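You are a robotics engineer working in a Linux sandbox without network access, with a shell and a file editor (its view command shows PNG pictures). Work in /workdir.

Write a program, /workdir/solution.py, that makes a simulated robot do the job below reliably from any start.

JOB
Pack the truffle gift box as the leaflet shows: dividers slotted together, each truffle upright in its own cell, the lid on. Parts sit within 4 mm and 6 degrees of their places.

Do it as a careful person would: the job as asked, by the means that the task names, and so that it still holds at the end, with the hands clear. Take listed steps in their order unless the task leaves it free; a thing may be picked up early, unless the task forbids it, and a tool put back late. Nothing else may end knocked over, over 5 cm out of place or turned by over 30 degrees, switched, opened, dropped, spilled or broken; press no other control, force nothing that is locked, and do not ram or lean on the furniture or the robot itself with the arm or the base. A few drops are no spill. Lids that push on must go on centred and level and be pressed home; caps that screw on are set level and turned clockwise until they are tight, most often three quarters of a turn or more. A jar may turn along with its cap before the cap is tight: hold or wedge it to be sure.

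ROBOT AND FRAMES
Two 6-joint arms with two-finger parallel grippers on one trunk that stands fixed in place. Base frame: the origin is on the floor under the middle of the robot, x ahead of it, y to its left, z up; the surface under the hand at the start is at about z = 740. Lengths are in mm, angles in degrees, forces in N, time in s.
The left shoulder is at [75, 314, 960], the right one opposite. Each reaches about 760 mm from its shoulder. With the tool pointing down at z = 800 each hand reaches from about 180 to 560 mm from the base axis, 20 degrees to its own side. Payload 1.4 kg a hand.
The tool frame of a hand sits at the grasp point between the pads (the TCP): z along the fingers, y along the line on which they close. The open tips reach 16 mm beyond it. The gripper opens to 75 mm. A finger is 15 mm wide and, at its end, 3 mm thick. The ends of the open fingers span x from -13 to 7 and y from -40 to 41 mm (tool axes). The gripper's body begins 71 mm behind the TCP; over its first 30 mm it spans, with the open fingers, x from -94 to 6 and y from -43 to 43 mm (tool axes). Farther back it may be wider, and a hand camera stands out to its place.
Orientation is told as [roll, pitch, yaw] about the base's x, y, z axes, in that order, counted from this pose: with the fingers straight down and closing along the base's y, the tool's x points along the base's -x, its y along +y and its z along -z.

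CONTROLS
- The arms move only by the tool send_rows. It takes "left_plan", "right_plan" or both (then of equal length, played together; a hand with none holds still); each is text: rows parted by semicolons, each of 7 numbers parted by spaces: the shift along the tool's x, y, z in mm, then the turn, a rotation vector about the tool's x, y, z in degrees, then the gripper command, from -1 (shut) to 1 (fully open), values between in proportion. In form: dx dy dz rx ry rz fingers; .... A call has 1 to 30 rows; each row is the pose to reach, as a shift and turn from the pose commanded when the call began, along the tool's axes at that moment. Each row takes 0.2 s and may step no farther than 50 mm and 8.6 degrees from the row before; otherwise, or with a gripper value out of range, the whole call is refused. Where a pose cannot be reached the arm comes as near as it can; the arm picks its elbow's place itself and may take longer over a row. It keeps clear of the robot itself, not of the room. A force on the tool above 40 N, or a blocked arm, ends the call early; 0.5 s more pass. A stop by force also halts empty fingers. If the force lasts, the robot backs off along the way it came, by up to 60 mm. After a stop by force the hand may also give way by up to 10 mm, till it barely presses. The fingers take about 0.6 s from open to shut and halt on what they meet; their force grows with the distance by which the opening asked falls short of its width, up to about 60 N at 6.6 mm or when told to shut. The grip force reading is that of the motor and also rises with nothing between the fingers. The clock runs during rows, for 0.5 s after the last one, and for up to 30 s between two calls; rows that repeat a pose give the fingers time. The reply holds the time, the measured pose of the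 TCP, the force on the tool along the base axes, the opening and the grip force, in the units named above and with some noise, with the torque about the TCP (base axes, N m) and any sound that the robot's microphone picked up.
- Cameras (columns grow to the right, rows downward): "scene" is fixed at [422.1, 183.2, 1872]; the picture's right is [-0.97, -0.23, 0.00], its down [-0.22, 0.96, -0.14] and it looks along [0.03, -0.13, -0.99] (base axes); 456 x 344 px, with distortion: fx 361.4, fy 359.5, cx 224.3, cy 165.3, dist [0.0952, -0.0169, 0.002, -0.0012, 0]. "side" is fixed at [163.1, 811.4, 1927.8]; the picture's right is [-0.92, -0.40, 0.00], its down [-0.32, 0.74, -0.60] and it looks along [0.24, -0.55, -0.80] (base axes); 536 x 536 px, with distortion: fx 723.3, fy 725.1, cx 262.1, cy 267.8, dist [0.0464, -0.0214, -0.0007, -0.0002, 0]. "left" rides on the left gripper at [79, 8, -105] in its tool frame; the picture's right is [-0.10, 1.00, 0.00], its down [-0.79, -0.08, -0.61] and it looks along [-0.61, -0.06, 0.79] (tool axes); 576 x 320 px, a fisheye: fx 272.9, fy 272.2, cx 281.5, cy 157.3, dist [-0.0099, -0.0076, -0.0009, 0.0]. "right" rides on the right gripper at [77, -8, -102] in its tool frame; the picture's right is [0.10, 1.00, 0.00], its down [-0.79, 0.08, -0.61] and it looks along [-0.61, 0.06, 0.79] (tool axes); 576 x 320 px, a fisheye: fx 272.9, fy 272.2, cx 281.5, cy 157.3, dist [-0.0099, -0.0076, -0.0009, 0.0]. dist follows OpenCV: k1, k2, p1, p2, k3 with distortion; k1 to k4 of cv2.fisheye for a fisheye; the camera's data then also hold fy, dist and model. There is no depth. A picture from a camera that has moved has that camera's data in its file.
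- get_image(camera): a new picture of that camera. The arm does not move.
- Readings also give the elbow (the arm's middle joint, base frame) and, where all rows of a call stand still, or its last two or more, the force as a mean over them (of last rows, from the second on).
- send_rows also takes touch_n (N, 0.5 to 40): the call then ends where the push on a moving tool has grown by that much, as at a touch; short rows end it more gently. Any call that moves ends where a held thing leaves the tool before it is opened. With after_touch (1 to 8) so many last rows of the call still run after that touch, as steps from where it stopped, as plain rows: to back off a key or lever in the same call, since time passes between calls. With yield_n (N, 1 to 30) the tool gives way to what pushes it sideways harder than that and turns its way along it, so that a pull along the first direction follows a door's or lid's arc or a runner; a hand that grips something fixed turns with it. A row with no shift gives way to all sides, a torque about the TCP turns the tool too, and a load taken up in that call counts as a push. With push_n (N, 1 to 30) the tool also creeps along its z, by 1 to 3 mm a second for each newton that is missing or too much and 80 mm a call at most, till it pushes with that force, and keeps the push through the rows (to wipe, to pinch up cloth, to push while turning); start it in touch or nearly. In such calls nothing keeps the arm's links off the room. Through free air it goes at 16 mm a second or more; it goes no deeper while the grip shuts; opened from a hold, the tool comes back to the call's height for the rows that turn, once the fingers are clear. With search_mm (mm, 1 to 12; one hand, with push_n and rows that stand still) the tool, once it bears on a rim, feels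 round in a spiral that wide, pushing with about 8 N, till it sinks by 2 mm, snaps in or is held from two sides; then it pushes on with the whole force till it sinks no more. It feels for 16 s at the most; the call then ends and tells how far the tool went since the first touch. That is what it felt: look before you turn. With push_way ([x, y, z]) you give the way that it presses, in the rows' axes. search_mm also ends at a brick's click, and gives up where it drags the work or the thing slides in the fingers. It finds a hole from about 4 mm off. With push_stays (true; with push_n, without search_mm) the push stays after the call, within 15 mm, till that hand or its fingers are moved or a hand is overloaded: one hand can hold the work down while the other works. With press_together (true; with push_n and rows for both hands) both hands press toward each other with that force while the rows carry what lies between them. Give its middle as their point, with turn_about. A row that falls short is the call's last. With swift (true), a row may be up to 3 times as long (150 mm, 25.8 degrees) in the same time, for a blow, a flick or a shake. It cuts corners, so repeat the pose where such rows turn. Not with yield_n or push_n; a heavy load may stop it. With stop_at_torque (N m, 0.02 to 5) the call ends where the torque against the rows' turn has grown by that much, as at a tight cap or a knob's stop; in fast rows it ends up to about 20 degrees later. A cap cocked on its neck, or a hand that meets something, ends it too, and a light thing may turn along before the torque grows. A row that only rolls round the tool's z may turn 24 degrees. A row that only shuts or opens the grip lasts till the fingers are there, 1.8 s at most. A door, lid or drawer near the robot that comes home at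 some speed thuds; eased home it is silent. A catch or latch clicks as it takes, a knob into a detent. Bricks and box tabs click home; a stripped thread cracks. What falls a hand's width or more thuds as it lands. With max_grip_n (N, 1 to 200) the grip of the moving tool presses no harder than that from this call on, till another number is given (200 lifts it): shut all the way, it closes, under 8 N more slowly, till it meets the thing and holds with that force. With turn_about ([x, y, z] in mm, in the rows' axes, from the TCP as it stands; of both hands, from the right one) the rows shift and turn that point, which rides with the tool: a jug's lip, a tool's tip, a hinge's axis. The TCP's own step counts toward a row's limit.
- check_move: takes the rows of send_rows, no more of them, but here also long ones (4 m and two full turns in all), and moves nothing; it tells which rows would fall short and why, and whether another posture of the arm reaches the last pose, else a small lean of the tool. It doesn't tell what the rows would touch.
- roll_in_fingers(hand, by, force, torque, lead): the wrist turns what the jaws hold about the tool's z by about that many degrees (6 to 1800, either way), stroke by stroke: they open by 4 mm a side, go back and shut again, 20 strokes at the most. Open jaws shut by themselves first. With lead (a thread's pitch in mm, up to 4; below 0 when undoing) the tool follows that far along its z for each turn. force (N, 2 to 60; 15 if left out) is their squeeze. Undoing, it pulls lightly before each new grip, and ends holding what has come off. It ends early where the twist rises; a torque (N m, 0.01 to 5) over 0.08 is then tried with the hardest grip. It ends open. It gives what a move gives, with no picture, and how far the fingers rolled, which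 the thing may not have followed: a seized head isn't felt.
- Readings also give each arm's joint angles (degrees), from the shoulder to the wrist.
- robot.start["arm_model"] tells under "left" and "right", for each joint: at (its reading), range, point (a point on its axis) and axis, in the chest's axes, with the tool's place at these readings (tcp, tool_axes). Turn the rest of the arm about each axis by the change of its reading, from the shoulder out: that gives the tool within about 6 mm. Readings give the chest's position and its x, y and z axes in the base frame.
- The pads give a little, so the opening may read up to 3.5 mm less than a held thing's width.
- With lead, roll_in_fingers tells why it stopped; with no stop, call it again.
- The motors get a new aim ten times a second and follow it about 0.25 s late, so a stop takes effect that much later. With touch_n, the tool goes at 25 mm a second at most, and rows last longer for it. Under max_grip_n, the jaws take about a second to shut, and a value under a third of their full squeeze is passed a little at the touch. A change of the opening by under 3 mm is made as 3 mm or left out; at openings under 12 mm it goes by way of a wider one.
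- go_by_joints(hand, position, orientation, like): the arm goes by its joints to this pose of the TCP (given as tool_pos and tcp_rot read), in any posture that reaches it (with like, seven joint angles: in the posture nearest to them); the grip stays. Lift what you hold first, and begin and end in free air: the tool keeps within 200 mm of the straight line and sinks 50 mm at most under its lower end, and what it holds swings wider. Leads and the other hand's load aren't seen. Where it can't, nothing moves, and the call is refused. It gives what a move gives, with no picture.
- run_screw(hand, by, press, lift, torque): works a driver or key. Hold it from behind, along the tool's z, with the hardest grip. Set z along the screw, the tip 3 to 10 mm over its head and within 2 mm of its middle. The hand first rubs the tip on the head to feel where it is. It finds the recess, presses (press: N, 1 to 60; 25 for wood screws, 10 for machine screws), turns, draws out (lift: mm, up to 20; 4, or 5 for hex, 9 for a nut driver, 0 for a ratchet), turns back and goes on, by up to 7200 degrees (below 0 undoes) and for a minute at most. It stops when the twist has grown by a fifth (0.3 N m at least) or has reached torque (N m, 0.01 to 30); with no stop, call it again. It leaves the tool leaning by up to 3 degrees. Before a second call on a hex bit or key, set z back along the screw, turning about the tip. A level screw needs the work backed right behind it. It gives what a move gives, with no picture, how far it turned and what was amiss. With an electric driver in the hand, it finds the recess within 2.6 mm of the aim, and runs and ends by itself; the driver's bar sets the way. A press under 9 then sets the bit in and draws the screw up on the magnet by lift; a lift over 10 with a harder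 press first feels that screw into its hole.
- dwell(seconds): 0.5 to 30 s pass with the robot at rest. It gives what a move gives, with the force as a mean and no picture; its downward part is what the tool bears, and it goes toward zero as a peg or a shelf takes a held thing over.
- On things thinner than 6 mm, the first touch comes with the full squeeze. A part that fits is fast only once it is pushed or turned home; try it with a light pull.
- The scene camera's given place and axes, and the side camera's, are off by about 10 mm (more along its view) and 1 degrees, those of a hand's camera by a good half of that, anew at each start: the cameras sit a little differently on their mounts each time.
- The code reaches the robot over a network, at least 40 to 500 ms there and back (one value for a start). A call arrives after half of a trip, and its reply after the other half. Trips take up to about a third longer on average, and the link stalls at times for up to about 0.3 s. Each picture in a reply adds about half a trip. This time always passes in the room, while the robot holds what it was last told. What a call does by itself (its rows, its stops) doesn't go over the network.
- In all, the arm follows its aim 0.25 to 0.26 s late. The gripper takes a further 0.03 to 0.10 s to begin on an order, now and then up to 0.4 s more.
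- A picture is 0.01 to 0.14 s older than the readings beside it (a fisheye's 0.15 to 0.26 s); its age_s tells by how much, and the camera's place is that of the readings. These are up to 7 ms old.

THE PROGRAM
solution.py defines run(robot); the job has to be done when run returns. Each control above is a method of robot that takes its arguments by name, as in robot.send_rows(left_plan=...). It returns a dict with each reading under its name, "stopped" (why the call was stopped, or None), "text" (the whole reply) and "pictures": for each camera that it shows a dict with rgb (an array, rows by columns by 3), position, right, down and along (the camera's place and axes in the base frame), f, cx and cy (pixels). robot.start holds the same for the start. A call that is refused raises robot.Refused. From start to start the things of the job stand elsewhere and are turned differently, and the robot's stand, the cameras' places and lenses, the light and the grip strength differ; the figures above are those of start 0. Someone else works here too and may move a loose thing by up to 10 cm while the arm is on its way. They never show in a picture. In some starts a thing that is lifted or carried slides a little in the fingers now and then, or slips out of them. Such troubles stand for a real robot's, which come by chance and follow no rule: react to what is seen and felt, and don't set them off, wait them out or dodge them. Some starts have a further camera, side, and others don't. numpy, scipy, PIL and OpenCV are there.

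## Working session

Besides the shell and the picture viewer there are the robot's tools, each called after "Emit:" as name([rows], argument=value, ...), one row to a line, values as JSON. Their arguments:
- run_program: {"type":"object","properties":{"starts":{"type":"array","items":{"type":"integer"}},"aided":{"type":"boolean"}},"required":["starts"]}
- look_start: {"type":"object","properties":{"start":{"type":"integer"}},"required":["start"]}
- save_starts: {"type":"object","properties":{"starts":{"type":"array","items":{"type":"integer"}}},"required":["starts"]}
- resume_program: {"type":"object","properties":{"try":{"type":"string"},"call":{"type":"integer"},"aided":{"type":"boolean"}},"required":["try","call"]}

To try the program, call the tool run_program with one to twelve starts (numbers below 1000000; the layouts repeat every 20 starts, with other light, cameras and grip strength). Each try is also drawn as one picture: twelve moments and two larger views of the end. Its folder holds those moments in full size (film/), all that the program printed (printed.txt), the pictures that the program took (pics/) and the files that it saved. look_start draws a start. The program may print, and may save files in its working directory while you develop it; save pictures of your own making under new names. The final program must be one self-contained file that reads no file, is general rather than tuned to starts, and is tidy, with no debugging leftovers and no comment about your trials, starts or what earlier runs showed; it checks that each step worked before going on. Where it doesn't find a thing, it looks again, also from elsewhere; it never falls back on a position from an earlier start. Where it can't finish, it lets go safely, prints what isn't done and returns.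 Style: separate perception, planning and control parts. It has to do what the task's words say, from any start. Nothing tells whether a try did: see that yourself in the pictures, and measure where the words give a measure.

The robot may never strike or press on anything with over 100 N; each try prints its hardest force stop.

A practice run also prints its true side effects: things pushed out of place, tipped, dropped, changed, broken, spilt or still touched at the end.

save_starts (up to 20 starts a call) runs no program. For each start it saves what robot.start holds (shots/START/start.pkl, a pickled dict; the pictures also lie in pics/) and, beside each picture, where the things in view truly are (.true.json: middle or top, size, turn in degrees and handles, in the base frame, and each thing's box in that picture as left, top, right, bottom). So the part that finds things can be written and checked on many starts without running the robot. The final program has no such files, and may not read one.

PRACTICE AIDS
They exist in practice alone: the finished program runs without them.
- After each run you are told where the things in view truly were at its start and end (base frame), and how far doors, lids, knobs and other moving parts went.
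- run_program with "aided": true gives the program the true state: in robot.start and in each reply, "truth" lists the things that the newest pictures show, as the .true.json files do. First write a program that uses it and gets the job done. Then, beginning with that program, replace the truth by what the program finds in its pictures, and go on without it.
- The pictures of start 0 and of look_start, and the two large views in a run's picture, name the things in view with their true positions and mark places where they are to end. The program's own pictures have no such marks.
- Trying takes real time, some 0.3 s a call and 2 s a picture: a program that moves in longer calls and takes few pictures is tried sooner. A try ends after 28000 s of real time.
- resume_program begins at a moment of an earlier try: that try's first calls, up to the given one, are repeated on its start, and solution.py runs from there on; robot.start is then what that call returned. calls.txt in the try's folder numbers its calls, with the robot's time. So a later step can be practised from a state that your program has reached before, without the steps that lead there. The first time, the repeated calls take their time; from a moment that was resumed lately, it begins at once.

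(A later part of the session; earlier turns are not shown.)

```bash
cd /workdir && cat src/25_shapes.py src/55_plan.py
```

```text
# ======================================================================
# The things of the job, each in its own frame: origin under its middle, x along it
# ======================================================================

TABLE_Z = 740.0
TRAY_SIZE = np.array([154.8, 124.6, 8.0])       # half length, half width, height
BOX_SIZE = np.array([88.5, 67.5, 39.0])
BOX_WALL = 5.0
RIB_TOP = 27.0
CELL = 42.0
LID_SIZE = np.array([93.4, 72.7, 13.5])
LID_SKIRT = 9.0
KNOB_RADIUS, KNOB_FOOT, KNOB_TOP = 11.8, 22.0, 36.0
CARD_HEIGHT, CARD_THICKNESS = 22.0, 2.0
GOLD_BLOOM = 0.6                               # how much thicker a card looks in pictures
TRUFFLE_RADIUS, TRUFFLE_MIDDLE = 14.8, 15.2
CUP_FOOT, CUP_RIM, CUP_HEIGHT = 11.0, 14.5, 13.0
FINGERTIP = 16.0


class Edges:
    """Sample points on edges, with each edge's direction and the way to its brighter side, if known."""

    def __init__(self, points=(), tangents=(), brighter=(0, 0, 0)):
        self.points = np.reshape(np.asarray(points, float), (-1, 3))
        self.tangents = np.reshape(np.asarray(tangents, float), (-1, 3))
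        self.brighter = np.zeros_like(self.points) + brighter

    @staticmethod
    def line(corners, spacing=3.0, brighter=(0, 0, 0)):
        edges = Edges()
        corners = np.asarray(corners, float)
        for a, b in zip(corners[:-1], corners[1:]):
            count = max(1, int(round(np.linalg.norm(b - a) / spacing)))
            shares = (np.arange(count)[:, None] + 0.5) / count
            edges += Edges(a + shares * (b - a), np.tile(unit(b - a), (count, 1)), brighter)
        return edges

    @staticmethod
    def rectangle(x, y, z, inside=0, spacing=3.0):
        """A level rectangle; inside is 1 where it is brighter within, -1 where darker."""
        edges = Edges.line([(-x, -y, z), (x, -y, z), (x, y, z), (-x, y, z), (-x, -y, z)], spacing)
        return Edges(edges.points, edges.tangents, inside * np.cross(UP, edges.tangents))

    def __add__(self, other):
        return Edges(np.vstack([self.points, other.points]), np.vstack([self.tangents, other.tangents]),
                     np.vstack([self.brighter, other.brighter]))

    def __getitem__(self, chosen):
        return Edges(self.points[chosen], self.tangents[chosen], self.brighter[chosen])

    def __len__(self):
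        return len(self.points)

    def moved(self, T):
        return Edges(apply(T, self.points), rotate(T, self.tangents), rotate(T, self.brighter))

    def facing(self, eye):
        """The same edges, directed so that their normals in a picture point to the brighter side."""
        side = (np.cross(self.points - eye, self.tangents) * self.brighter).sum(1)
        return Edges(self.points, np.where(side[:, None] < 0, -self.tangents, self.tangents), self.brighter)

    @property
    def signed(self):
        return self.brighter.any(1)


class Shape:
    """A thing's edges, and the blocks that make up its body."""

    def __init__(self, edges, blocks):
        self.edges, self.blocks = edges, blocks

    def outline(self, eye):
        return self.edges

    def hides(self, points, eye):
        hidden = np.zeros(len(points), bool)
        ray = np.where(np.abs(points - eye) < 1e-9, 1e-9, points - eye)
        for low, high in self.blocks:
            a, b = (np.add(low, 0.15) - eye) / ray, (np.add(high, -0.15) - eye) / ray
            enters, leaves = np.minimum(a, b).max(1), np.maximum(a, b).min(1)
            hidden |= (enters < leaves) & (enters < 1) & (leaves > 0)
        return hidden


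def block(x, y, foot, top):
    return (-x, -y, foot), (x, y, top)


def walls(x, y, thickness, top):
    u, v = x - thickness, y - thickness
    return [((-x, -y, 0), (x, -v, top)), ((-x, v, 0), (x, y, top)), ((-x, -y, 0), (-u, y, top)), ((u, -y, 0), (x, y, top))]


def uprights(x, y, foot, top, spacing=3.0):
    return sum((Edges.line([(s * x, t * y, foot), (s * x, t * y, top)], spacing) for s in (1, -1) for t in (1, -1)), Edges())


class Tray(Shape):
    def __init__(self):
        x, y, z = TRAY_SIZE
        super().__init__(Edges.rectangle(x, y, z - 0.6, 1, 6), [block(x, y, 0, z - 0.6)])

    def outline(self, eye):
        outward = np.cross(self.edges.tangents, UP)
        near = ((eye - self.edges.points) * outward).sum(1) > 0
        return self.edges[~near] + self.edges[near].moved(shift(z=1.5 - TRAY_SIZE[2]))


class Box(Shape):
    def __init__(self):
        x, y, z = BOX_SIZE
        u, v = x - BOX_WALL, y - BOX_WALL
        edges = (Edges.rectangle(x, y, z) + Edges.rectangle(u, v, z, -1) + Edges.rectangle(u, v, BOX_WALL, 0, 5)
                 + Edges.rectangle(x, y, 0, 1, 4) + uprights(x, y, 0, z) + uprights(u, v, BOX_WALL, z))
        for end in (u - 3, 3 - u):
            for middle in (CELL / 2, -CELL / 2):
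                for side in (1, -1):
                    rib = [(end, middle + 1.6 * side, h) for h in (BOX_WALL + 2, RIB_TOP - 3)]
                    edges += Edges.line(rib, 3, (0, side, 0))
        super().__init__(edges, walls(x, y, BOX_WALL, z) + [block(x, y, 0, BOX_WALL)])


class Divider(Shape):
    def __init__(self, length, slots, slots_up):
        self.half = length / 2
        y, top = CARD_THICKNESS / 2, CARD_HEIGHT
        whole = [(-self.half, self.half)]
        slot_sides = [slot + side for slot in slots for side in (-2.5, 2.5)]
        self.stretches = stops = np.sort([*whole[0]] + slot_sides).reshape(-1, 2)
        self.tops = sum((Edges.line([(a, 0, top), (b, 0, top)]) for a, b in (stops if slots_up else whole)), Edges())
        self.feet = sum((Edges.line([(a, 0, 0), (b, 0, 0)]) for a, b in (whole if slots_up else stops)), Edges())
        super().__init__(Edges(), [block(self.half, y, 0, top)])

    def outline(self, eye):
        edges = Edges()
        for side in np.array([0.5, -0.5]) * (CARD_THICKNESS + GOLD_BLOOM):
            shows = eye[1] / side > 1
            line = self.feet if shows else self.tops
            edges += Edges(line.points + (0, side, 0), line.tangents, (0, -side, 0))
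            for end in (self.half, -self.half):
                if shows != (eye[0] / end > 1) and abs(eye[1]) > 0.15 * eye[2]:
                    edges += Edges.line([(end, side, 1), (end, side, CARD_HEIGHT - 1)], 2.5, (-end, 0, 0))
        for end in (self.half, -self.half) if abs(eye[1]) < 0.2 * eye[2] else ():
            z = 0 if eye[0] / end > 1 else CARD_HEIGHT
            edges += Edges.line([(end, -0.3, z), (end, 0.3, z)], 0.12, (-end, 0, 0))
        return edges


class Seated(Shape):
    """A divider in the box, where its bright top shows best."""

    def __init__(self, divider):
        y = (CARD_THICKNESS + GOLD_BLOOM) / 2
        lines = [Edges.line([(a, side * y, CARD_HEIGHT), (b, side * y, CARD_HEIGHT)], 3, (0, -side, 0))
                 for a, b in divider.stretches for side in (1, -1)]
        super().__init__(sum(lines, Edges()), divider.blocks)


class Lid(Shape):
    def __init__(self, see_through=False):
        x, y, z = LID_SIZE
        frame, bar = 15.4, 10.0
        pane = (x - frame - bar) / 2
        edges = Edges.rectangle(x, y, z, 1) + Edges.rectangle(x, y, 0, 0, 5) + uprights(x, y, 0, z)
        for side in (1, -1):
            edges += Edges.rectangle(pane, y - frame, z).moved(shift(side * (bar + pane)))
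        panes_out = walls(x, y, frame, z) + [block(bar, y, LID_SKIRT, z)]
        super().__init__(edges, (panes_out if see_through else [block(x, y, 0, z)]) + [block(9, 9, z, KNOB_TOP - 1)])

    def outline(self, eye):
        across = unit(np.cross(eye, UP)) * KNOB_RADIUS
        sides = [Edges.line([side * across + (0, 0, z) for z in (KNOB_FOOT, KNOB_TOP - 3)], 2) for side in (1, -1)]
        return sum(sides, self.edges)


class Truffle(Shape):
    """A ball in a cup, with its top along the axis. However it lies, its frame stays level under the ball's middle."""

    CENTRE = np.array([0, 0, TRUFFLE_MIDDLE])

    def __init__(self, axis=UP):
        self.axis = axis
        self.stance = pose(self.CENTRE, rot(unit(np.cross(UP, axis)) * np.degrees(np.arccos(axis[2])))) @ pose(-self.CENTRE)
        super().__init__(Edges(), [block(x, y, 0, 2 * TRUFFLE_MIDDLE) for x, y in ((14, 7), (11, 11), (7, 14))])

    @staticmethod
    def rims(centres, eye, count):
        """Points and tangents round the outlines of balls, lowest point first."""
        ray = centres[..., None, :] - eye
        share = TRUFFLE_RADIUS / np.linalg.norm(ray, axis=-1, keepdims=True)
        across = unit(np.cross(ray, [0.01, 0.02, 1]))
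        down = np.cross(unit(ray), across)
        angles = np.linspace(0, 2 * np.pi, count, endpoint=False)[:, None]
        outward = np.cos(angles) * down + np.sin(angles) * across
        points = centres[..., None, :] - ray * share ** 2 + outward * TRUFFLE_RADIUS * np.sqrt(1 - share ** 2)
        return points, np.cross(unit(ray), outward)

    @staticmethod
    def cups(feet, eye, count):
        """Points and tangents along the near side of standing cups, at their feet and at their rims."""
        angles = np.arctan2(*(eye - feet).T[1::-1])[:, None] + np.linspace(-1, 1, count)
        outward = np.stack([np.cos(angles), np.sin(angles), 0 * angles], -1)
        points = feet[:, None] + np.hstack([CUP_FOOT * outward, CUP_RIM * outward + (0, 0, CUP_HEIGHT)])
        return points, np.cross(UP, np.hstack([outward, outward]))

    def outline(self, eye):
        return self._upright_outline(apply(inverse(self.stance), eye)).moved(self.stance)

    def _upright_outline(self, eye):
        ball = Edges(*self.rims(self.CENTRE, eye, 44))
        edges = ball[ball.points[:, 2] > TRUFFLE_MIDDLE - 1]
        flare = (CUP_RIM - CUP_FOOT) / CUP_HEIGHT
        steepness = (CUP_FOOT + flare * eye[2]) / max(np.hypot(*eye[:2]), 1e-6)
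        if abs(steepness) > 0.8:
            return edges
        angles = np.arctan2(eye[1], eye[0]) + np.linspace(-1, 1, 11) * np.arccos(steepness)
        outward = np.stack([np.cos(angles), np.sin(angles), 0 * angles], 1)
        along = np.cross(UP, outward)
        foot, rim = CUP_FOOT * outward, CUP_RIM * outward + (0, 0, CUP_HEIGHT)
        bottom = Edges(foot, along, outward).moved(turn(z=0 if eye[2] > 0 else 180))
        edges += bottom + Edges(rim, along, UP)[1:-1]
        return sum((Edges.line([foot[k], rim[k]], 2.5, outward[k]) for k in (0, -1)), edges)

    def hides(self, points, eye):
        ray = points - eye
        along = np.clip(((self.CENTRE - eye) * ray).sum(1) / (ray * ray).sum(1), 0, 1)
        return np.linalg.norm(eye + along[:, None] * ray - self.CENTRE, axis=1) < TRUFFLE_RADIUS - 0.2


TRAY, BOX, LID, LID_FRAME, TRUFFLE = Tray(), Box(), Lid(), Lid(see_through=True), Truffle()
TOPPLED = [Truffle(rot([0, 0, yaw]) @ rot([0, 75, 0]) @ UP) for yaw in range(0, 360, 15)]
LONG_DIVIDER = Divider(166.0, (-CELL, 0.0, CELL), slots_up=True)
SHORT_DIVIDER = Divider(122.0, (-CELL / 2, CELL / 2), slots_up=False)
LONG_SEATED, SHORT_SEATED = Seated(LONG_DIVIDER), Seated(SHORT_DIVIDER)
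CELLS = [pose((u * CELL, v * CELL, BOX_WALL)) for u in (-1.5, -0.5, 0.5, 1.5) for v in (-1, 0, 1)]
SEATED = {"long divider": LONG_SEATED, "short divider": SHORT_SEATED}


def visible_edges(parts, eye, others=()):
    """The edges of the parts, (shape, pose) each, that neither they nor the others hide from the eye.

    Edges that point at the eye don't show, nor does gold card against gold card.
    """
    edges = sum((shape.outline(apply(inverse(T), eye)).moved(T) for shape, T in parts), Edges())
    edges = edges[np.abs((unit(edges.points - eye) * edges.tangents).sum(1)) < 0.95]
    for shape, T in list(parts) + list(others):
        back = inverse(T)
        edges = edges[~shape.hides(apply(back, edges.points), apply(back, eye))]
        if isinstance(shape, Divider) and isinstance(parts[0][0], Divider):
            backdrop = eye + 2 * (edges.points - 2 * unit(edges.brighter) - eye)
            edges = edges[~shape.hides(apply(back, backdrop), apply(back, eye))]
    return edges.facing(eye)


def finger_edges(opening):
    """The fingers' outline as their camera sees it, in the tool frame."""
    lines = [[(6, 2.3, 16), (6, 0.7, 16)], [(6, 3.2, 14.5), (6.3, 7.2, -9.7)], [(6.4, 8, -12.6), (6.7, 17.7, -37)]]
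    if opening > 30:
        lines.append([(-10, 0.15, 12.5), (-43, 1.75, -26.8)])
    return sum((Edges.line([(x, side * (y + opening / 2), z) for x, y, z in line], 1.6)
                for line in lines for side in (1, -1)), Edges())


def hand_hulls(opening):
    """Convex pieces that cover the gripper, in the tool frame."""
    knuckle = [(6.4, 0, -11), (6.4, 7.5, -11), (-30, 1, -11), (-30, 7.5, -11)]
    pieces = [knuckle + [(6, 0, 16), (6, 3, 16), (-7, 0, 16), (-7, 3, 16)],
              knuckle + [(7, 0, -70), (7, 27, -58), (7, 27, -72), (-80, 3, -70), (-80, 25, -72), (-54, 2, -40)]]
    hulls = [[(x, side * (y + opening / 2), z) for x, y, z in piece] for piece in pieces for side in (1, -1)]
    return hulls + [[(x, y, z) for x in (8, -40, -94) for y in (-46, -15, 15, 46) for z in (-66, -100)]]


def hand_points(opening):
    """Points all over the gripper and its camera, in the tool frame."""
    camera = [(x, y, z) for x in (55, 100) for y in (-28, 28) for z in (-88, -125)]
    shares = np.linspace(0, 0.5, 4)[:, None, None, None]
    hulls = map(np.array, hand_hulls(opening) + [camera])
    return np.vstack([(hull + shares * (hull[:, None] - hull)).reshape(-1, 3) for hull in hulls])


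# ======================================================================
# Planning
# ======================================================================

WORK_PLACE = (400.0, 10.0)
TOLERANCE = 2.6                               # a truffle that is seen farther off is centred anew
JOLTED = 3.8                                  # the same under the lid, which has to come off for it
CLEAR = BOX_SIZE[2] + 36                      # a carried card's foot above the table
HOVER = RIB_TOP + 2.5                         # the same, just before it meets a slot
IN_CELL = 2 * TRUFFLE_RADIUS + 1.5            # an opening that frees a truffle and still fits a cell
AROUND = 46.0                                 # an opening that goes round a free-standing truffle
PITCHES = (20, 0, 38, -22)                    # the last two have the camera or the gripper's body just over the box
RELEASE = (1.2, 0.0, 5.5)                     # where a truffle is let go: high, so that the open fingers don't wedge
LID_LEAD = (-0.6, 0.8, 0.0)                   # the lid is aimed inward, since friction takes a sinking hand outward
IN_PLANE = np.array([1, 0, 1, 0, 1, 0])       # how a card can move between the pads
WINDOW = (RIB_TOP + BOX_SIZE[2]) / 2          # between the dividers' tops and the box's rim

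# Places from which to look at the box: ahead, aside, height, yaw.
INTO_CELLS = [(-20, 45, 100, -30), (-20, -45, 100, 30)]
ROUND_BOX = [(-110, -60, 150, 35), (-170, 40, 130, -15), (40, 0, 130, 0)] + INTO_CELLS
# The same for a tray. Each survey shifts them otherwise, so that the fingers hide other parts of it.
ROUND_TRAY = np.array([(-90, 50, 130, -45), (-125, 0, 130, 0), (-90, -50, 130, 45)])
SURVEY_SHIFTS = [(0, 0, 0, 0), (40, 25, 0, 0), (40, -25, 0, 0), (0, 35, 25, -10), (0, -35, 25, 10), (65, 0, 15, 0)]

# The leaflet: the parts in their order, as (kind, place in the box's frame).
PATTERN = {"carob": [(1.5, 1), (-1.5, 1), (1.5, -1), (-1.5, -1)],
           "coconut": [(1.5, 0), (-1.5, 0), (0.5, 1), (-0.5, -1)],
           "raspberry": [(0.5, 0), (-0.5, 0), (-0.5, 1), (0.5, -1)]}
DIVIDERS = ([("long divider", flat_pose(0, v * CELL, BOX_WALL, 0)) for v in (0.5, -0.5)]
            + [("short divider", flat_pose(u * CELL, 0, BOX_WALL, 90)) for u in (0, 1, -1)])
TRUFFLES = [(kind, flat_pose(u * CELL, v * CELL, BOX_WALL, 90 if v else 0)) for kind in PATTERN for u, v in PATTERN[kind]]


def parking_pose(side):
    return tool_pose((280, 310 * side, TABLE_Z + 130))


def at_work_place(box, within, turned):
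    return np.hypot(*(box.pose[:2, 3] - WORK_PLACE)) < within and abs(wrap(heading(box.pose) - 90, 180)) < turned


def bearing(arm, T):
    x, y = T[:2, 3] - arm.chain.root[:2]
    return np.degrees(np.arctan2(y, x))


def facing(T, direction):
    """The pose of a thing that is alike end for end, with its x axis as near to the direction as can be."""
    return T @ turn(z=180) if abs(wrap(heading(T) - direction)) > 90 else T


def facing_on(site, place, direction):
    return inverse(site.pose) @ facing(site.pose @ place, direction)


def tips_at(point, yaw=0.0, pitch=0.0, roll=0.0):
    """The tool pose that has its fingertips at the point."""
    return tool_pose(point, yaw, pitch, roll) @ shift(z=-FINGERTIP)


def least_lean(arm, make, most=45):
    """Of the poses make(angle), that with the least angle which the arm reaches."""
    return next((make(angle) for angle in range(0, most, 2) if arm.reaches(make(angle))), make(most))


def viewpoint(arm, site, ahead, aside, height, yaw=0.0, pitch=10.0):
    """A tool pose near the site, told as the arm faces it."""
    frame = flat_pose(*site.pose[:2, 3], TABLE_Z, bearing(arm, site.pose))
    return least_lean(arm, lambda more: frame @ tool_pose((ahead, aside, height), yaw, pitch + more))


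def watching_pose(arm, box):
    """Beside the box, clear of the other hand."""
    x, y = box.pose[:2, 3]
    return tool_pose((x - 10, y + 185 * arm.side, TABLE_Z + 125), -25 * arm.side, 16)


def lidding_pose(box):
    """Over the box, turned as the hand that brings the lid."""
    return facing(box.pose, 90) @ turn(z=-90) @ tool_pose((-30, 0, 105), pitch=15)


def wall_grip(arm, end, depth):
    """The tool pose that pinches the box's wall at this end, in that end's frame."""
    wall = (BOX_SIZE[0] - BOX_WALL / 2, 0, BOX_SIZE[2] - depth)
    return inverse(end) @ least_lean(arm, lambda pitch: end @ tips_at(wall, -90 * arm.side, 18 + pitch))


def card_grip(card, along=0.0, depth=9.0, pitch=0.0, roll=0.0):
    """The tool pose whose fingers straddle a standing card's top."""
    return card @ shift(along, 0, CARD_HEIGHT - depth / 2) @ tips_at((0, 0, 0), 0, pitch, roll) @ shift(z=depth / 2)


def card_pinch(shape):
    """How a card is held, in its own frame: a long one with an end in view, a short one so that the fingers fit a cell."""
    return card_grip(np.eye(4), -24) if shape is LONG_DIVIDER else card_grip(np.eye(4), -4, pitch=12)


def card_rest(shape, place):
    """Where a card can be stood askew in the box, to make it level in the fingers."""
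    if shape is LONG_DIVIDER:
        return place @ turn(z=24)
    way = 1 if place[:2, 3] @ place[:2, 1] < 1 else -1
    return flat_pose(0, 0, BOX_WALL + CARD_HEIGHT, heading(place) + 45 * way)


def centred(held, point):
    """A thing's pose in the tool frame once the fingers have shut on this point of it."""
    return shift(y=-apply(held, point)[1]) @ held


def at_height(T, z):
    return shift(z=z - T[2, 3]) @ T


def truffle_grip(cell):
    """How a truffle is held for this cell, in its own frame: the hand leans clear of the walls."""
    u, v = cell[:2, 3]
    corner = abs(u) > CELL and abs(v) > CELL / 2
    return tips_at(Truffle.CENTRE, pitch=20, roll=9 * np.sign(cell[:2, 3] @ cell[:2, 1]) * corner) @ shift(z=2.5)


def clearance(points, parts):
    """How far the points stay above the table and off these parts, (shape, pose) each."""
    gaps = [points[..., 2].min(-1) - TABLE_Z]
    for shape, T in parts:
        local = apply(inverse(T), points)
        gaps += [np.maximum(low - local, local - high).max(-1).min(-1) for low, high in shape.blocks]
    return np.min(gaps, 0)


def obstacles(sites, goal):
    """The sites and all on them but the truffle at the goal, which two of them may list."""
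    parts = [(shape, site.pose @ T) for site in sites for shape, T in [(site.shape, np.eye(4))] + site.parts()]
    return [(shape, T) for shape, T in parts
            if not isinstance(shape, Truffle) or np.linalg.norm((T - goal)[:3, 3]) > TRUFFLE_RADIUS]


def facing_arm(arm, T):
    return flat_pose(*T[:3, 3], bearing(arm, T))


def is_ready(arm, tray, truffle, box):
    """Whether a truffle stands upright on the tray, with room for the fingers."""
    T = facing_arm(arm, tray.pose @ truffle.place)
    room = clearance(apply(T @ stray_grip(0, 20), hand_points(AROUND)), obstacles([tray, box], T))
    note("room", float(room))
    return truffle.shape is TRUFFLE and truffle.place[2, 3] > 1 and room > 1


def stray_grip(yaw, pitch, roll=0.0):
    return tips_at(Truffle.CENTRE, yaw, pitch, roll) @ shift(z=4)


def righting_grips(arm, T, axis, parts):
    """How to take a truffle that lies at T with its top along the axis, and how to hold it when it is set down.

    The hand stands it up by changing its own pitch; what tilt is left, the cup's flat foot takes out.
    """
    def tilt_left(grip, pitch):
        return np.degrees(np.arccos(np.clip(rotate(stray_grip(0, pitch) @ inverse(grip), axis)[2], -1, 1)))

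    options, points = [], hand_points(AROUND - 4)
    for yaw, pitch, roll in product(range(0, 360, 15), PITCHES, (0, -12, 12)):
        grip, away = stray_grip(yaw, pitch, roll), abs(wrap(heading(T) + yaw - bearing(arm, T)))
        if away < 110 and arm.reaches(T @ grip) and arm.reaches(shift(z=60) @ T @ grip):
            left, last = min((max(tilt_left(grip, last), 15) + abs(last - 20) / 20, last) for last in PITCHES)
            room = min(clearance(apply(T @ grip, points), parts), 6)
            cost = left + away / 20 + abs(pitch - 20) / 20 + abs(roll) / 6 - 3 * room - 30 * min(room, 0)
            options.append((cost, yaw, pitch, roll, last))
    if not options:
        raise Trouble("can't reach a stray truffle")
    _, *angles, last = min(options)
    note("righting", min(options))
    return stray_grip(*angles), stray_grip(0, last)


def free_spot(arm, tray, grip, parts):
    """A place on the tray where the hand can set a truffle down with this grip."""
    spots = [facing_arm(arm, tray.pose @ pose(point)) for point in tray_grid(-30)[::8, ::8].reshape(-1, 3)]
    points = np.vstack([apply(grip, hand_points(AROUND)), Truffle.CENTRE + 25 * ALL_ROUND[:200:5]])
    spots = [T for T in spots if arm.reaches(T @ grip) and arm.reaches(shift(z=70) @ T @ grip)]
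    if not spots:
        raise Trouble("can't reach the " + tray.name)
    others = [(shape, T) for shape, T in parts if shape is not TRAY]
    roomiest = max(spots, key=lambda T: min(clearance(apply(T, points), others), 14) - apart(T, tray.pose) / 100)
    return inverse(tray.pose) @ roomiest


def centring_pinch(arm, box, truffle, cell):
    """The tool pose, in the box's frame, and the opening at which the closing fingers push a truffle to its cell's middle.

    They close along the larger part of its offset, and stay as high on its top as that offset needs.
    """
    off = truffle.place[:2, 3] - cell[:2, 3]
    frame = facing_on(box, flat_pose(*cell[:3, 3], 90 if abs(off[0]) > abs(off[1]) else 0), -45 * arm.side)
    along, across = off @ frame[:2, :2]
    outward = cell[:2, 3] @ frame[:2, 1]
    roll = 5 * np.sign(outward) * (abs(outward) > 0.75 * CELL)
    half = np.clip(IN_CELL / 2 - 1 - abs(across), 9, 11.3)
    middle, height = Truffle.CENTRE + (along / 2, 0, 0), np.sqrt(TRUFFLE_RADIUS ** 2 - half ** 2)
    tool = least_lean(arm, lambda pitch: box.pose @ frame @ tips_at(middle, 0, pitch, roll) @ shift(z=-height))
    return inverse(box.pose) @ tool, 2 * half - 1.5


def lid_seat(box):
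    return facing_on(box, shift(z=BOX_SIZE[2] - LID_SKIRT), 90)


def knob_grip(arm, places):
    """How the lid is held so that the arm reaches these places with it, in its own frame."""
    lid, knob = max(places, key=lambda T: apart(T, pose(arm.chain.root))), (0, 0, (KNOB_FOOT + KNOB_TOP) / 2)
    return inverse(lid) @ least_lean(arm, lambda pitch: lid @ tips_at(knob, -90, pitch) @ shift(z=9))
```

```bash
cd /workdir && cat src/45_eye.py src/60_arm.py
```

```text
class Thing:
    """A loose part; place is its pose on the site where it stands, held that in the tool frame."""

    def __init__(self, kind, shape, place):
        self.kind, self.shape, self.place = kind, shape, place
        self.held = self.source = None


class Site:
    """A tray, the box or the lid, with the things that stand on or in it."""

    def __init__(self, name, shape):
        self.name, self.shape, self.things = name, shape, []
        self.pose = self.last_seen = self.home = None
        self.surveys = 0

    def take_hint(self, found):
        """Takes a rough new pose, unless it only confirms the old one or lies farther off than anything gets pushed."""
        if self.pose is None:
            self.pose = found
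        elif self.shape is not LID and self.last_seen is not None and apart(self.last_seen, found) > 160:
            return
        elif apart(self.pose, found) > 25 or abs(wrap(heading(self.pose) - heading(found), 180)) > 6:
            self.pose = facing(found, heading(self.pose))

    def distance(self, thing):
        """How far ahead of the robot the thing stands."""
        return (self.pose @ thing.place)[0, 3]

    def parts(self, without=None):
        return [(thing.shape, thing.place) for thing in self.things if thing is not without]

    @property
    def truffles(self):
        return [thing for thing in self.things if isinstance(thing.shape, Truffle)]

    def hides(self, points, eye, without=None):
        return np.any([shape.hides(apply(inverse(T), points), apply(inverse(T), eye))
                       for shape, T in [(self.shape, np.eye(4))] + self.parts(without)], 0)

    def sights(self, view, eye, placer, others):
        """The edges by which the site is found. Loose cards only hide others: their places are less sure."""
        parts, sights = [(self.shape, np.eye(4))] + self.parts(), []
        for channel in {view.suited_to(shape): None for shape, _ in parts if not isinstance(shape, Divider)}:
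            own = [part for part in parts if view.suited_to(part[0]) is channel]
            rest = [part for part in parts if view.suited_to(part[0]) is not channel]
            sights.append((channel, visible_edges(own, eye, rest + list(others)), placer))
        return sights

    def align(self, view):
        """Corrects the view's pose by all that is listed on the site."""
        back = inverse(view.pose)
        sights = self.sights(view, view.pose[:3, 3], lambda x: back @ twist(x), [])
        fit = Fit(sights, (3, 3, 2.5, 0.5, 0.5, 1), slack=1.75).search(draws=1000)
        note("align", fit.support, fit.x)
        view.pose = inverse(back @ twist(fit.x))

    def fit(self, thing, views, spread=(2, 2, 1)):
        """Fits the thing's place to the views; returns how much of its outline they confirm.

        The spread is (along, across, turn). A card may also lean; its top is what counts.
        """
        others = self.parts(thing) + [(self.shape, np.eye(4))]
        top, free = shift(z=CARD_HEIGHT - 4), np.eye(6)[[0, 1, 5, 3]]
        spread = np.array([*spread, 2.0]) * ((1, 1, 0.001, 0.001) if isinstance(thing.shape, Truffle) else 1)

        def placed(x):
            return thing.place @ top @ twist(x @ free) @ inverse(top)

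        def prepared(x):
            T = placed(x)
            sights = [(view.suited_to(thing.shape),
                       visible_edges([(thing.shape, T)], view.pose[:3, 3], others).moved(inverse(T)),
                       lambda x, back=inverse(view.pose): back @ placed(x)) for view in views]
            return Fit(sights, spread, x, slack=1.3)

        fit = prepared(np.zeros(4))
        fit = fit.search(draws=600, finalists=3) if max(spread) > 2 else fit.refine((4, 3))
        fit = prepared(fit.x).refine((3, 2))
        note("fit", thing.kind, fit.support, fit.x, fit=fit if len(views) == 1 else None)
        if fit.support > 0.4:
            thing.place = thing.place @ planar(fit.x)
        return fit.support


# How far a look may correct (the site's shift, its turn, the hand's height, its lean).
NEAR, FAR, UNKNOWN = (4, 1.5, 2.5, 0.7), (35, 10, 4, 1), (18, 4, 5, 3.5)


class Eye:
    """The camera on one hand. What it sees of a site also corrects that hand's height and lean."""

    def __init__(self, robot, arm):
        self.robot, self.arm = robot, arm
        first = View(robot.start["pictures"][arm.hand])
        self.mount = self.told_mount = inverse(arm.read_pose) @ first.pose
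        self.grey = first.grey

    def picture(self):
        view = View(self.robot.get_image(camera=self.arm.hand)["pictures"][self.arm.hand])
        self.arm.read_pose = view.pose @ inverse(self.told_mount)
        return view

    def fit_mount(self, shots):
        """Finds how the camera sits from pictures of the fingers, (view, opening) each."""
        back = inverse(self.mount)
        fit = Fit([(view, finger_edges(opening), lambda x: twist(x) @ back) for view, opening in shots],
                  (4, 4, 8, 0.6, 0.6, 0.6)).search()
        note("mount", self.arm.hand, fit.support, fit.x)
        if fit.support > 0.7:
            self.mount = inverse(twist(fit.x) @ back)
        return fit.support > 0.7

    def view(self):
        """A picture with the gripper left out, posed in the tool frame."""
        view = self.picture()
        for hull in hand_hulls(self.arm.opening):
            view.hide(apply(inverse(self.mount), hull), 3)
        view.pose = self.mount
        return view

    def look(self, site, spreads=(NEAR, FAR), covers=(), keep=True, least=0.42):
        """Takes a picture and finds the site in it; returns the view, posed in the site's frame, or None.

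        covers lists what else hides a part of the site, as (shape, pose in the site's frame).
        A hand that presses on something is bent: then don't keep the corrections.
        """
        view = self.view()
        hand, back, start, load = self.arm.pose, inverse(self.mount), site.pose, self.arm.load

        def change(x):
            return x[..., 3:] @ np.eye(6)[[2, 3, 4]]

        def placer(x):
            return back @ inverse(displaced(hand, change(x))) @ start @ planar(x)

        def prepared(x, spread):
            camera = inverse(placer(x))
            others = list(covers) + ([(load.shape, camera @ back @ load.held)] if load else [])
            return Fit(site.sights(view, camera[:3, 3], placer, others), np.array(spread)[[0, 0, 1, 2, 3, 3]],
                       x, slack=1.75 if site.shape is TRAY else 1.0)

        best = None
        for spread in spreads:
            x = prepared(np.zeros(6), spread).search(draws=int(np.clip(250 * spread[0], 800, 9000))).x
            fit = prepared(x, spread).refine((3, 2))
            if best is None or fit.support > best.support + 0.03:
                best = fit
            if best.support > 0.7 and np.all(np.abs(best.x) < 2.2 * best.spread):
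                break
        note("locate", self.arm.hand, site.name, best.support, best.x, fit=best)
        if best.support < least:
            return None
        view.pose, view.grey = inverse(placer(best.x)), self.grey
        if keep:
            site.pose = site.last_seen = start @ planar(best.x)
            self.arm.correct(change(best.x))
        return view

    def hand_in(self, view):
        """The tool's pose in the frame that the view is posed in."""
        return view.pose @ inverse(self.mount)

    def in_hand(self, view, shape, guess, *spreads):
        """The pose of the held thing in the tool frame, or None if it isn't there."""
        start = inverse(self.mount) @ guess
        edges = visible_edges([(shape, np.eye(4))], inverse(start)[:3, 3])
        best = None
        for spread in spreads:
            fit = Fit([(view, edges, lambda x: start @ twist(x))], spread).search(draws=500 * spread[0], finalists=12)
            if best is None or fit.support > best.support + 0.05:
                best = fit
            if best.support > 0.75:
                break
        note("in_hand", best.support, best.x, fit=best)
        return guess @ twist(best.x) if best.support > 0.45 else None

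    def card_in_hand(self, view, shape, guess):
        """The same for a card, which shows edge on: where its gold ends tells how it lies lengthwise."""
        offsets, width = np.arange(-16, 20, 0.25), 12
        line = apply(inverse(self.mount) @ guess, np.outer(offsets - shape.half, (1, 0, 0)))
        at = view.pixels(line)
        gold = np.convolve(view.golden.colours(at)[:, 0] - DULL, np.ones(width) / width, "same")
        rise = (np.roll(gold, -width // 2) - np.roll(gold, width // 2)) * view.shows(at)
        end = width + rise[width:-width].argmax()
        note("card", offsets[end], rise[end], np.median(gold[end:]))
        level = np.median(gold[end:])
        if level < 15:
            return None
        return guess @ shift(offsets[end]) if rise[end] > 0.55 * level else guess

    def learn(self, site, sightings):
        """Fits the arm's errors to sightings of the site: (pose read, the site's pose in the tool frame) each."""
        arm, start = self.arm, site.pose

        def misfit(x):
            arm.set_errors(x[:3], x[3:6])
            hands = [arm.true_pose(read) for read, _ in sightings]
            seen = [start @ planar(x[6:]) @ inverse(relative) for _, relative in sightings]
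            drift = np.mean([hand[:3, 3] - read[:3, 3] for hand, (read, _) in zip(hands, sightings)], 0)
            return np.concatenate([difference(a, b) / (1, 1, 1.5, 0.3, 0.3, 0.3) for a, b in zip(hands, seen)]
                                  + [x[:3] / 4, drift / (1, 1, 10)])

        x = least_squares(misfit, np.zeros(9), x_scale=(1, 1, 1, 3, 3, 3, 3, 3, 1), ftol=1e-4).x
        worst = np.abs(misfit(x)).max()
        note("learn", arm.hand, x, float(worst))
        site.pose = start @ planar(x[6:])
        return worst < 4


# ======================================================================
# Control
# ======================================================================

class Trouble(Exception):
    """A step that could not be done."""


class Arm:
    """One arm. Callers give true poses; the readings differ from them by errors that the eye finds."""

    OPEN = 74.8

    def __init__(self, robot, hand):
        self.robot, self.hand = robot, hand
        self.side = 1 if hand == "left" else -1
        self.chain = Kinematics(self.side)
        self.set_errors(np.zeros(3), np.zeros(3))
        self._take(robot.start)
        self.aim = self.read_pose
        self.asked_opening = self.OPEN
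        self.eye = Eye(robot, self)
        self.load = self.site = None

    def _take(self, reply):
        turned = Rotation.from_euler("xyz", reply[self.hand + "_tcp_rot"], degrees=True).as_matrix()
        self.read_pose = pose(reply[self.hand + "_tool_pos"], turned @ FINGERS_DOWN)
        self.opening = reply[self.hand + "_gripper_width"]
        self.force = np.array(reply[self.hand + "_ft_force"])
        self.reply = reply

    def _call(self, control, **arguments):
        try:
            self._take(control(**arguments))
        except self.robot.Refused as refusal:
            raise Trouble("the %s arm refused: %s" % (self.hand, refusal))

    def set_errors(self, wrist, drift):
        self.offsets = np.concatenate([np.zeros(3), wrist])
        self.drift, self.lean = np.array(drift, float), np.eye(3)
        self.corrections = {}

    def attend(self, site):
        """The errors differ with the posture, so each site keeps its own corrections."""
        self.corrections[self.site] = self.drift, self.lean
        self.site = site
        self.drift, self.lean = self.corrections.get(site, (self.drift, self.lean))

    def correct(self, change):
        self.drift = self.drift + change[:3]
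        self.lean = rot(change[3:]) @ self.lean

    def true_pose(self, read):
        T = self.chain.forward(self.chain.solve(read)[0] + self.offsets)
        return pose(T[:3, 3] + self.drift, self.lean @ T[:3, :3])

    def joints_for(self, T):
        q, spare = self.chain.solve(pose(T[:3, 3] - self.drift, self.lean.T @ T[:3, :3]))
        return q - self.offsets, spare

    def reaches(self, T, spare=12.0):
        """Whether the pose leaves the elbow bent, both as it is read and as it truly is."""
        q, left = self.joints_for(T)
        return min(left, self.chain.solve(T)[1]) >= spare and bool(np.all((q > self.chain.LOW) & (q < self.chain.HIGH)))

    @property
    def pose(self):
        return self.true_pose(self.read_pose)

    @property
    def goal(self):
        """Where the tool would be if nothing touched it."""
        return self.true_pose(self.aim)

    def swing_to(self, goal):
        """A long move through free air, by the joints."""
        read = self.chain.forward(self.joints_for(goal)[0])
        angles = Rotation.from_matrix(read[:3, :3] @ FINGERS_DOWN).as_euler("xyz", degrees=True)
        self._call(self.robot.go_by_joints, hand=self.hand, position=read[:3, 3].tolist(), orientation=angles.tolist())
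        self.aim = read if np.linalg.norm(difference(read, self.read_pose)) < 10 else self.read_pose

    def _path(self, goals, step):
        """Poses as read, row by row: the tool goes straight while the wrist turns evenly.

        A nearly straight elbow has to bend fast for a small step, which makes the arm sway; there the rows are shorter.
        """
        here, path, shares = self.goal, [], np.linspace(0, 1, 13)
        for goal in goals:
            start, end = self.joints_for(here)[0], self.joints_for(goal)[0]
            change = difference(goal, here)

            def joints_at(share):
                R = self.true_pose(self.chain.forward(start + share * (end - start)))[:3, :3]
                return self.joints_for(pose(here[:3, 3] + share * change[:3], R))[0]

            turning = max(np.linalg.norm(change[3:]), abs(end[5] + end[0] - start[5] - start[0]))
            plain = max(np.linalg.norm(change[:3]) / step, turning / min(6.0, step / 2.5), 0.5)
            bending = np.abs(np.diff([joints_at(share)[2] for share in shares])) / 10
            rows = np.cumsum([0, *np.maximum(plain * shares[1], bending)])
            ends = np.linspace(0, rows[-1], int(np.ceil(rows[-1])) + 1)[1:]
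            path += [self.chain.forward(joints_at(share)) for share in np.interp(ends, rows, shares)]
            here = goal
        return path

    def move(self, *goals, step=35.0, opening=None, rest=2, touching=False, **options):
        """Goes through the goals; touching tells that the hand may end short of them.

        A move that ends in free air also corrects the estimate of where the motors aim.
        """
        path = self._path(goals, step) or [self.aim]
        path += [path[-1]] * rest
        if opening is not None:
            self.asked_opening = opening
        while path:
            part, path = path[:28], path[28:]
            fingers = np.clip(2 * self.asked_opening / self.OPEN - 1, -1, 1)
            rows = [" ".join("%.3f" % v for v in (*untwist(inverse(self.aim) @ T), fingers)) for T in part]
            self._call(self.robot.send_rows, **{self.hand + "_plan": "; ".join(rows)}, **options)
            self.aim = part[-1]
            miss = difference(self.read_pose, self.aim)
            note("move", self.hand, self.pose[:3, 3], miss, self.force, self.opening, self.reply["stopped"])
            if self.reply["stopped"]:
                self.aim = self.read_pose
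                if "left the tool" in self.reply["stopped"]:
                    self.load = None
                raise Trouble("the %s arm was stopped: %s" % (self.hand, self.reply["stopped"]))
        if goals and not touching:
            if miss[2] > 3 and self.force[2] > 9:
                raise Trouble("the %s hand came down on something" % self.hand)
            short = np.linalg.norm(miss[:3])
            self.aim = displaced(self.aim, miss * (0.5 if short < 6 else 1.0))
            if short > 25:
                raise Trouble("the %s arm doesn't get there" % self.hand)

    def settle(self, goal, within=0.7, tries=4):
        """Goes to the goal and works off what the joints' friction leaves."""
        for _ in range(tries):
            self.move(goal, step=15.0, rest=1)
            miss = difference(self.pose, goal)
            if np.linalg.norm(miss[:3]) < within and np.linalg.norm(miss[3:]) < 0.6 * within:
                break

    def rise(self, by, **options):
        self.move(shift(z=by) @ self.goal, **options)

    def steered_to(self, goal):
        """Where to aim so that the tool gets to the goal, if it trails its aim as it does now."""
        return goal @ inverse(self.pose) @ self.goal

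    def sink(self, most):
        """Goes on down in short steps till something bears the tool."""
        free = np.clip(self.force[2], 0.5, 2.5)
        for _ in range(int(most / 3)):
            self.rise(-3, touching=True)
            if self.force[2] > free + 3:
                break

    def fingers(self, opening, rest=3, **options):
        self.move(opening=opening, rest=rest, **options)

    def grip(self, site, thing, force):
        """Shuts the fingers on a thing of the site."""
        self.fingers(0, rest=7, max_grip_n=force)
        site.things = [other for other in site.things if other is not thing]
        self.load, thing.source = thing, site

    def let_go(self, opening):
        self.fingers(opening)
        self.load = None

    def park(self):
        """Goes up and back to the arm's own side, unless it is there."""
        here, goal = self.goal, parking_pose(self.side)
        if np.linalg.norm(difference(self.pose, goal)) > 20:
            self.move(at_height(here, max(here[2, 3], TABLE_Z + 110)), goal)

    def see(self, site, *spreads, **options):
        """Finds the site. A look that fails or corrects the hand by much is repeated: the arm may have swayed."""
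        for _ in range(2):
            before = self.pose
            view = self.eye.look(site, spreads or (NEAR, FAR), **options)
            change = difference(self.pose, before)
            if view and abs(change[2]) < 4.5 and np.linalg.norm(change[3:]) < 1.3:
                break
        if not view:
            raise Trouble("lost sight of the " + site.name)
        return view

    def carrying_to(self, place):
        """The tool pose that has the load at this place."""
        return place @ inverse(self.load.held)
```

```bash
cd /workdir && grep -H "left the tool\|isn't in the fingers" runs/*/printed.txt | cut -c1-170 | sed 's/the commanded pose.*//' ; ls runs | wc -l; cat dev/e21.py; cat dev/mk.sh; cat dev/e8.py | head -120
```

```text
runs/024_start2/printed.txt:Trouble (put the lid on): the right arm was stopped: stopped in row 6 (right hand): the held thing left the tool; 
runs/024_start2/printed.txt:Trouble (put the lid on): the lid isn't in the fingers
runs/025_start106/printed.txt:Trouble (place a long divider): the long divider isn't in the fingers
runs/026_start104/printed.txt:Trouble (check the truffles): the carob isn't in the fingers
runs/027_start104/printed.txt:Trouble (check the truffles): the left arm was stopped: stopped in row 6 (left hand): the held thing left the tool; 
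runs/028_start112/printed.txt:Trouble (place a carob): the left arm was stopped: stopped in row 10 (left hand): the held thing left the tool; 
runs/028_start112/printed.txt:Trouble (put the lid on): the right arm was stopped: stopped in row 4 (right hand): the held thing left the tool; 
runs/030_start110/printed.txt:Trouble (place a carob truffle): the left arm was stopped: stopped in row 4 (left hand): the held thing left the tool; 
runs/053_start4014/printed.txt:Trouble (put the lid on): the right arm was stopped: stopped in row 4 (right hand): the held thing left the tool; 
runs/054_start5015/printed.txt:Trouble (place a short divider): the right arm was stopped: stopped in row 14 (right hand): the held thing left the tool; the commanded pos
136


def main(robot):
    for h in ('left', 'right'): robot.start['pictures'][h] = robot.get_image(camera=h)['pictures'][h]
    robot.start['pictures'].setdefault('scene', None)
    job = Packer(robot); watch({a.hand: a.eye for a in job.arms})
    for a in job.arms[::-1]: wake(a)
    st = pickle.load(open('/workdir/shots/3006/start.pkl', 'rb'))
    ov = overview(View(st['pictures']['scene']))
    job.lid.pose = facing(ov['lid'], 90); job.trays[job.left].pose = ov['left']; job.trays[job.right].pose = ov['right']
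    job.lid.home = job.lid.pose; print('lid home', job.lid.home[:3, 3], heading(job.lid.home))
    box = job.box; box.pose = box.last_seen = flat_pose(415, 10, TABLE_Z, -86); job.box_at_hand = True
    box.things = [Thing(k, SEATED[k], p) for k, p in DIVIDERS] + [Thing(k, TRUFFLE, p) for k, p in TRUFFLES]
    lid = Thing('lid', LID_FRAME, lid_seat(box)); box.things.append(lid)
    for a in job.arms[::-1]: calibrate(job.use(a), box)
    job.right.attend(job.lid); job.right.attend(box)
    box.things.remove(lid)
    job.steps = job.plan()[-1:]
    undone = job.work(); job.withdraw(); print('undone', undone)
cd /workdir; cat src/*.py dev/dbg.py dev/$1.py > solution.py; python -c "import ast;ast.parse(open('solution.py').read())"


def main(robot):
    if robot.start['t'] > 1:
        job = restore(robot)
    else:
        job = Packer(robot); watch({a.hand: a.eye for a in job.arms})
    undone = job.work()
    job.withdraw()
    if undone: print('Not done from', undone[0], len(undone))
```

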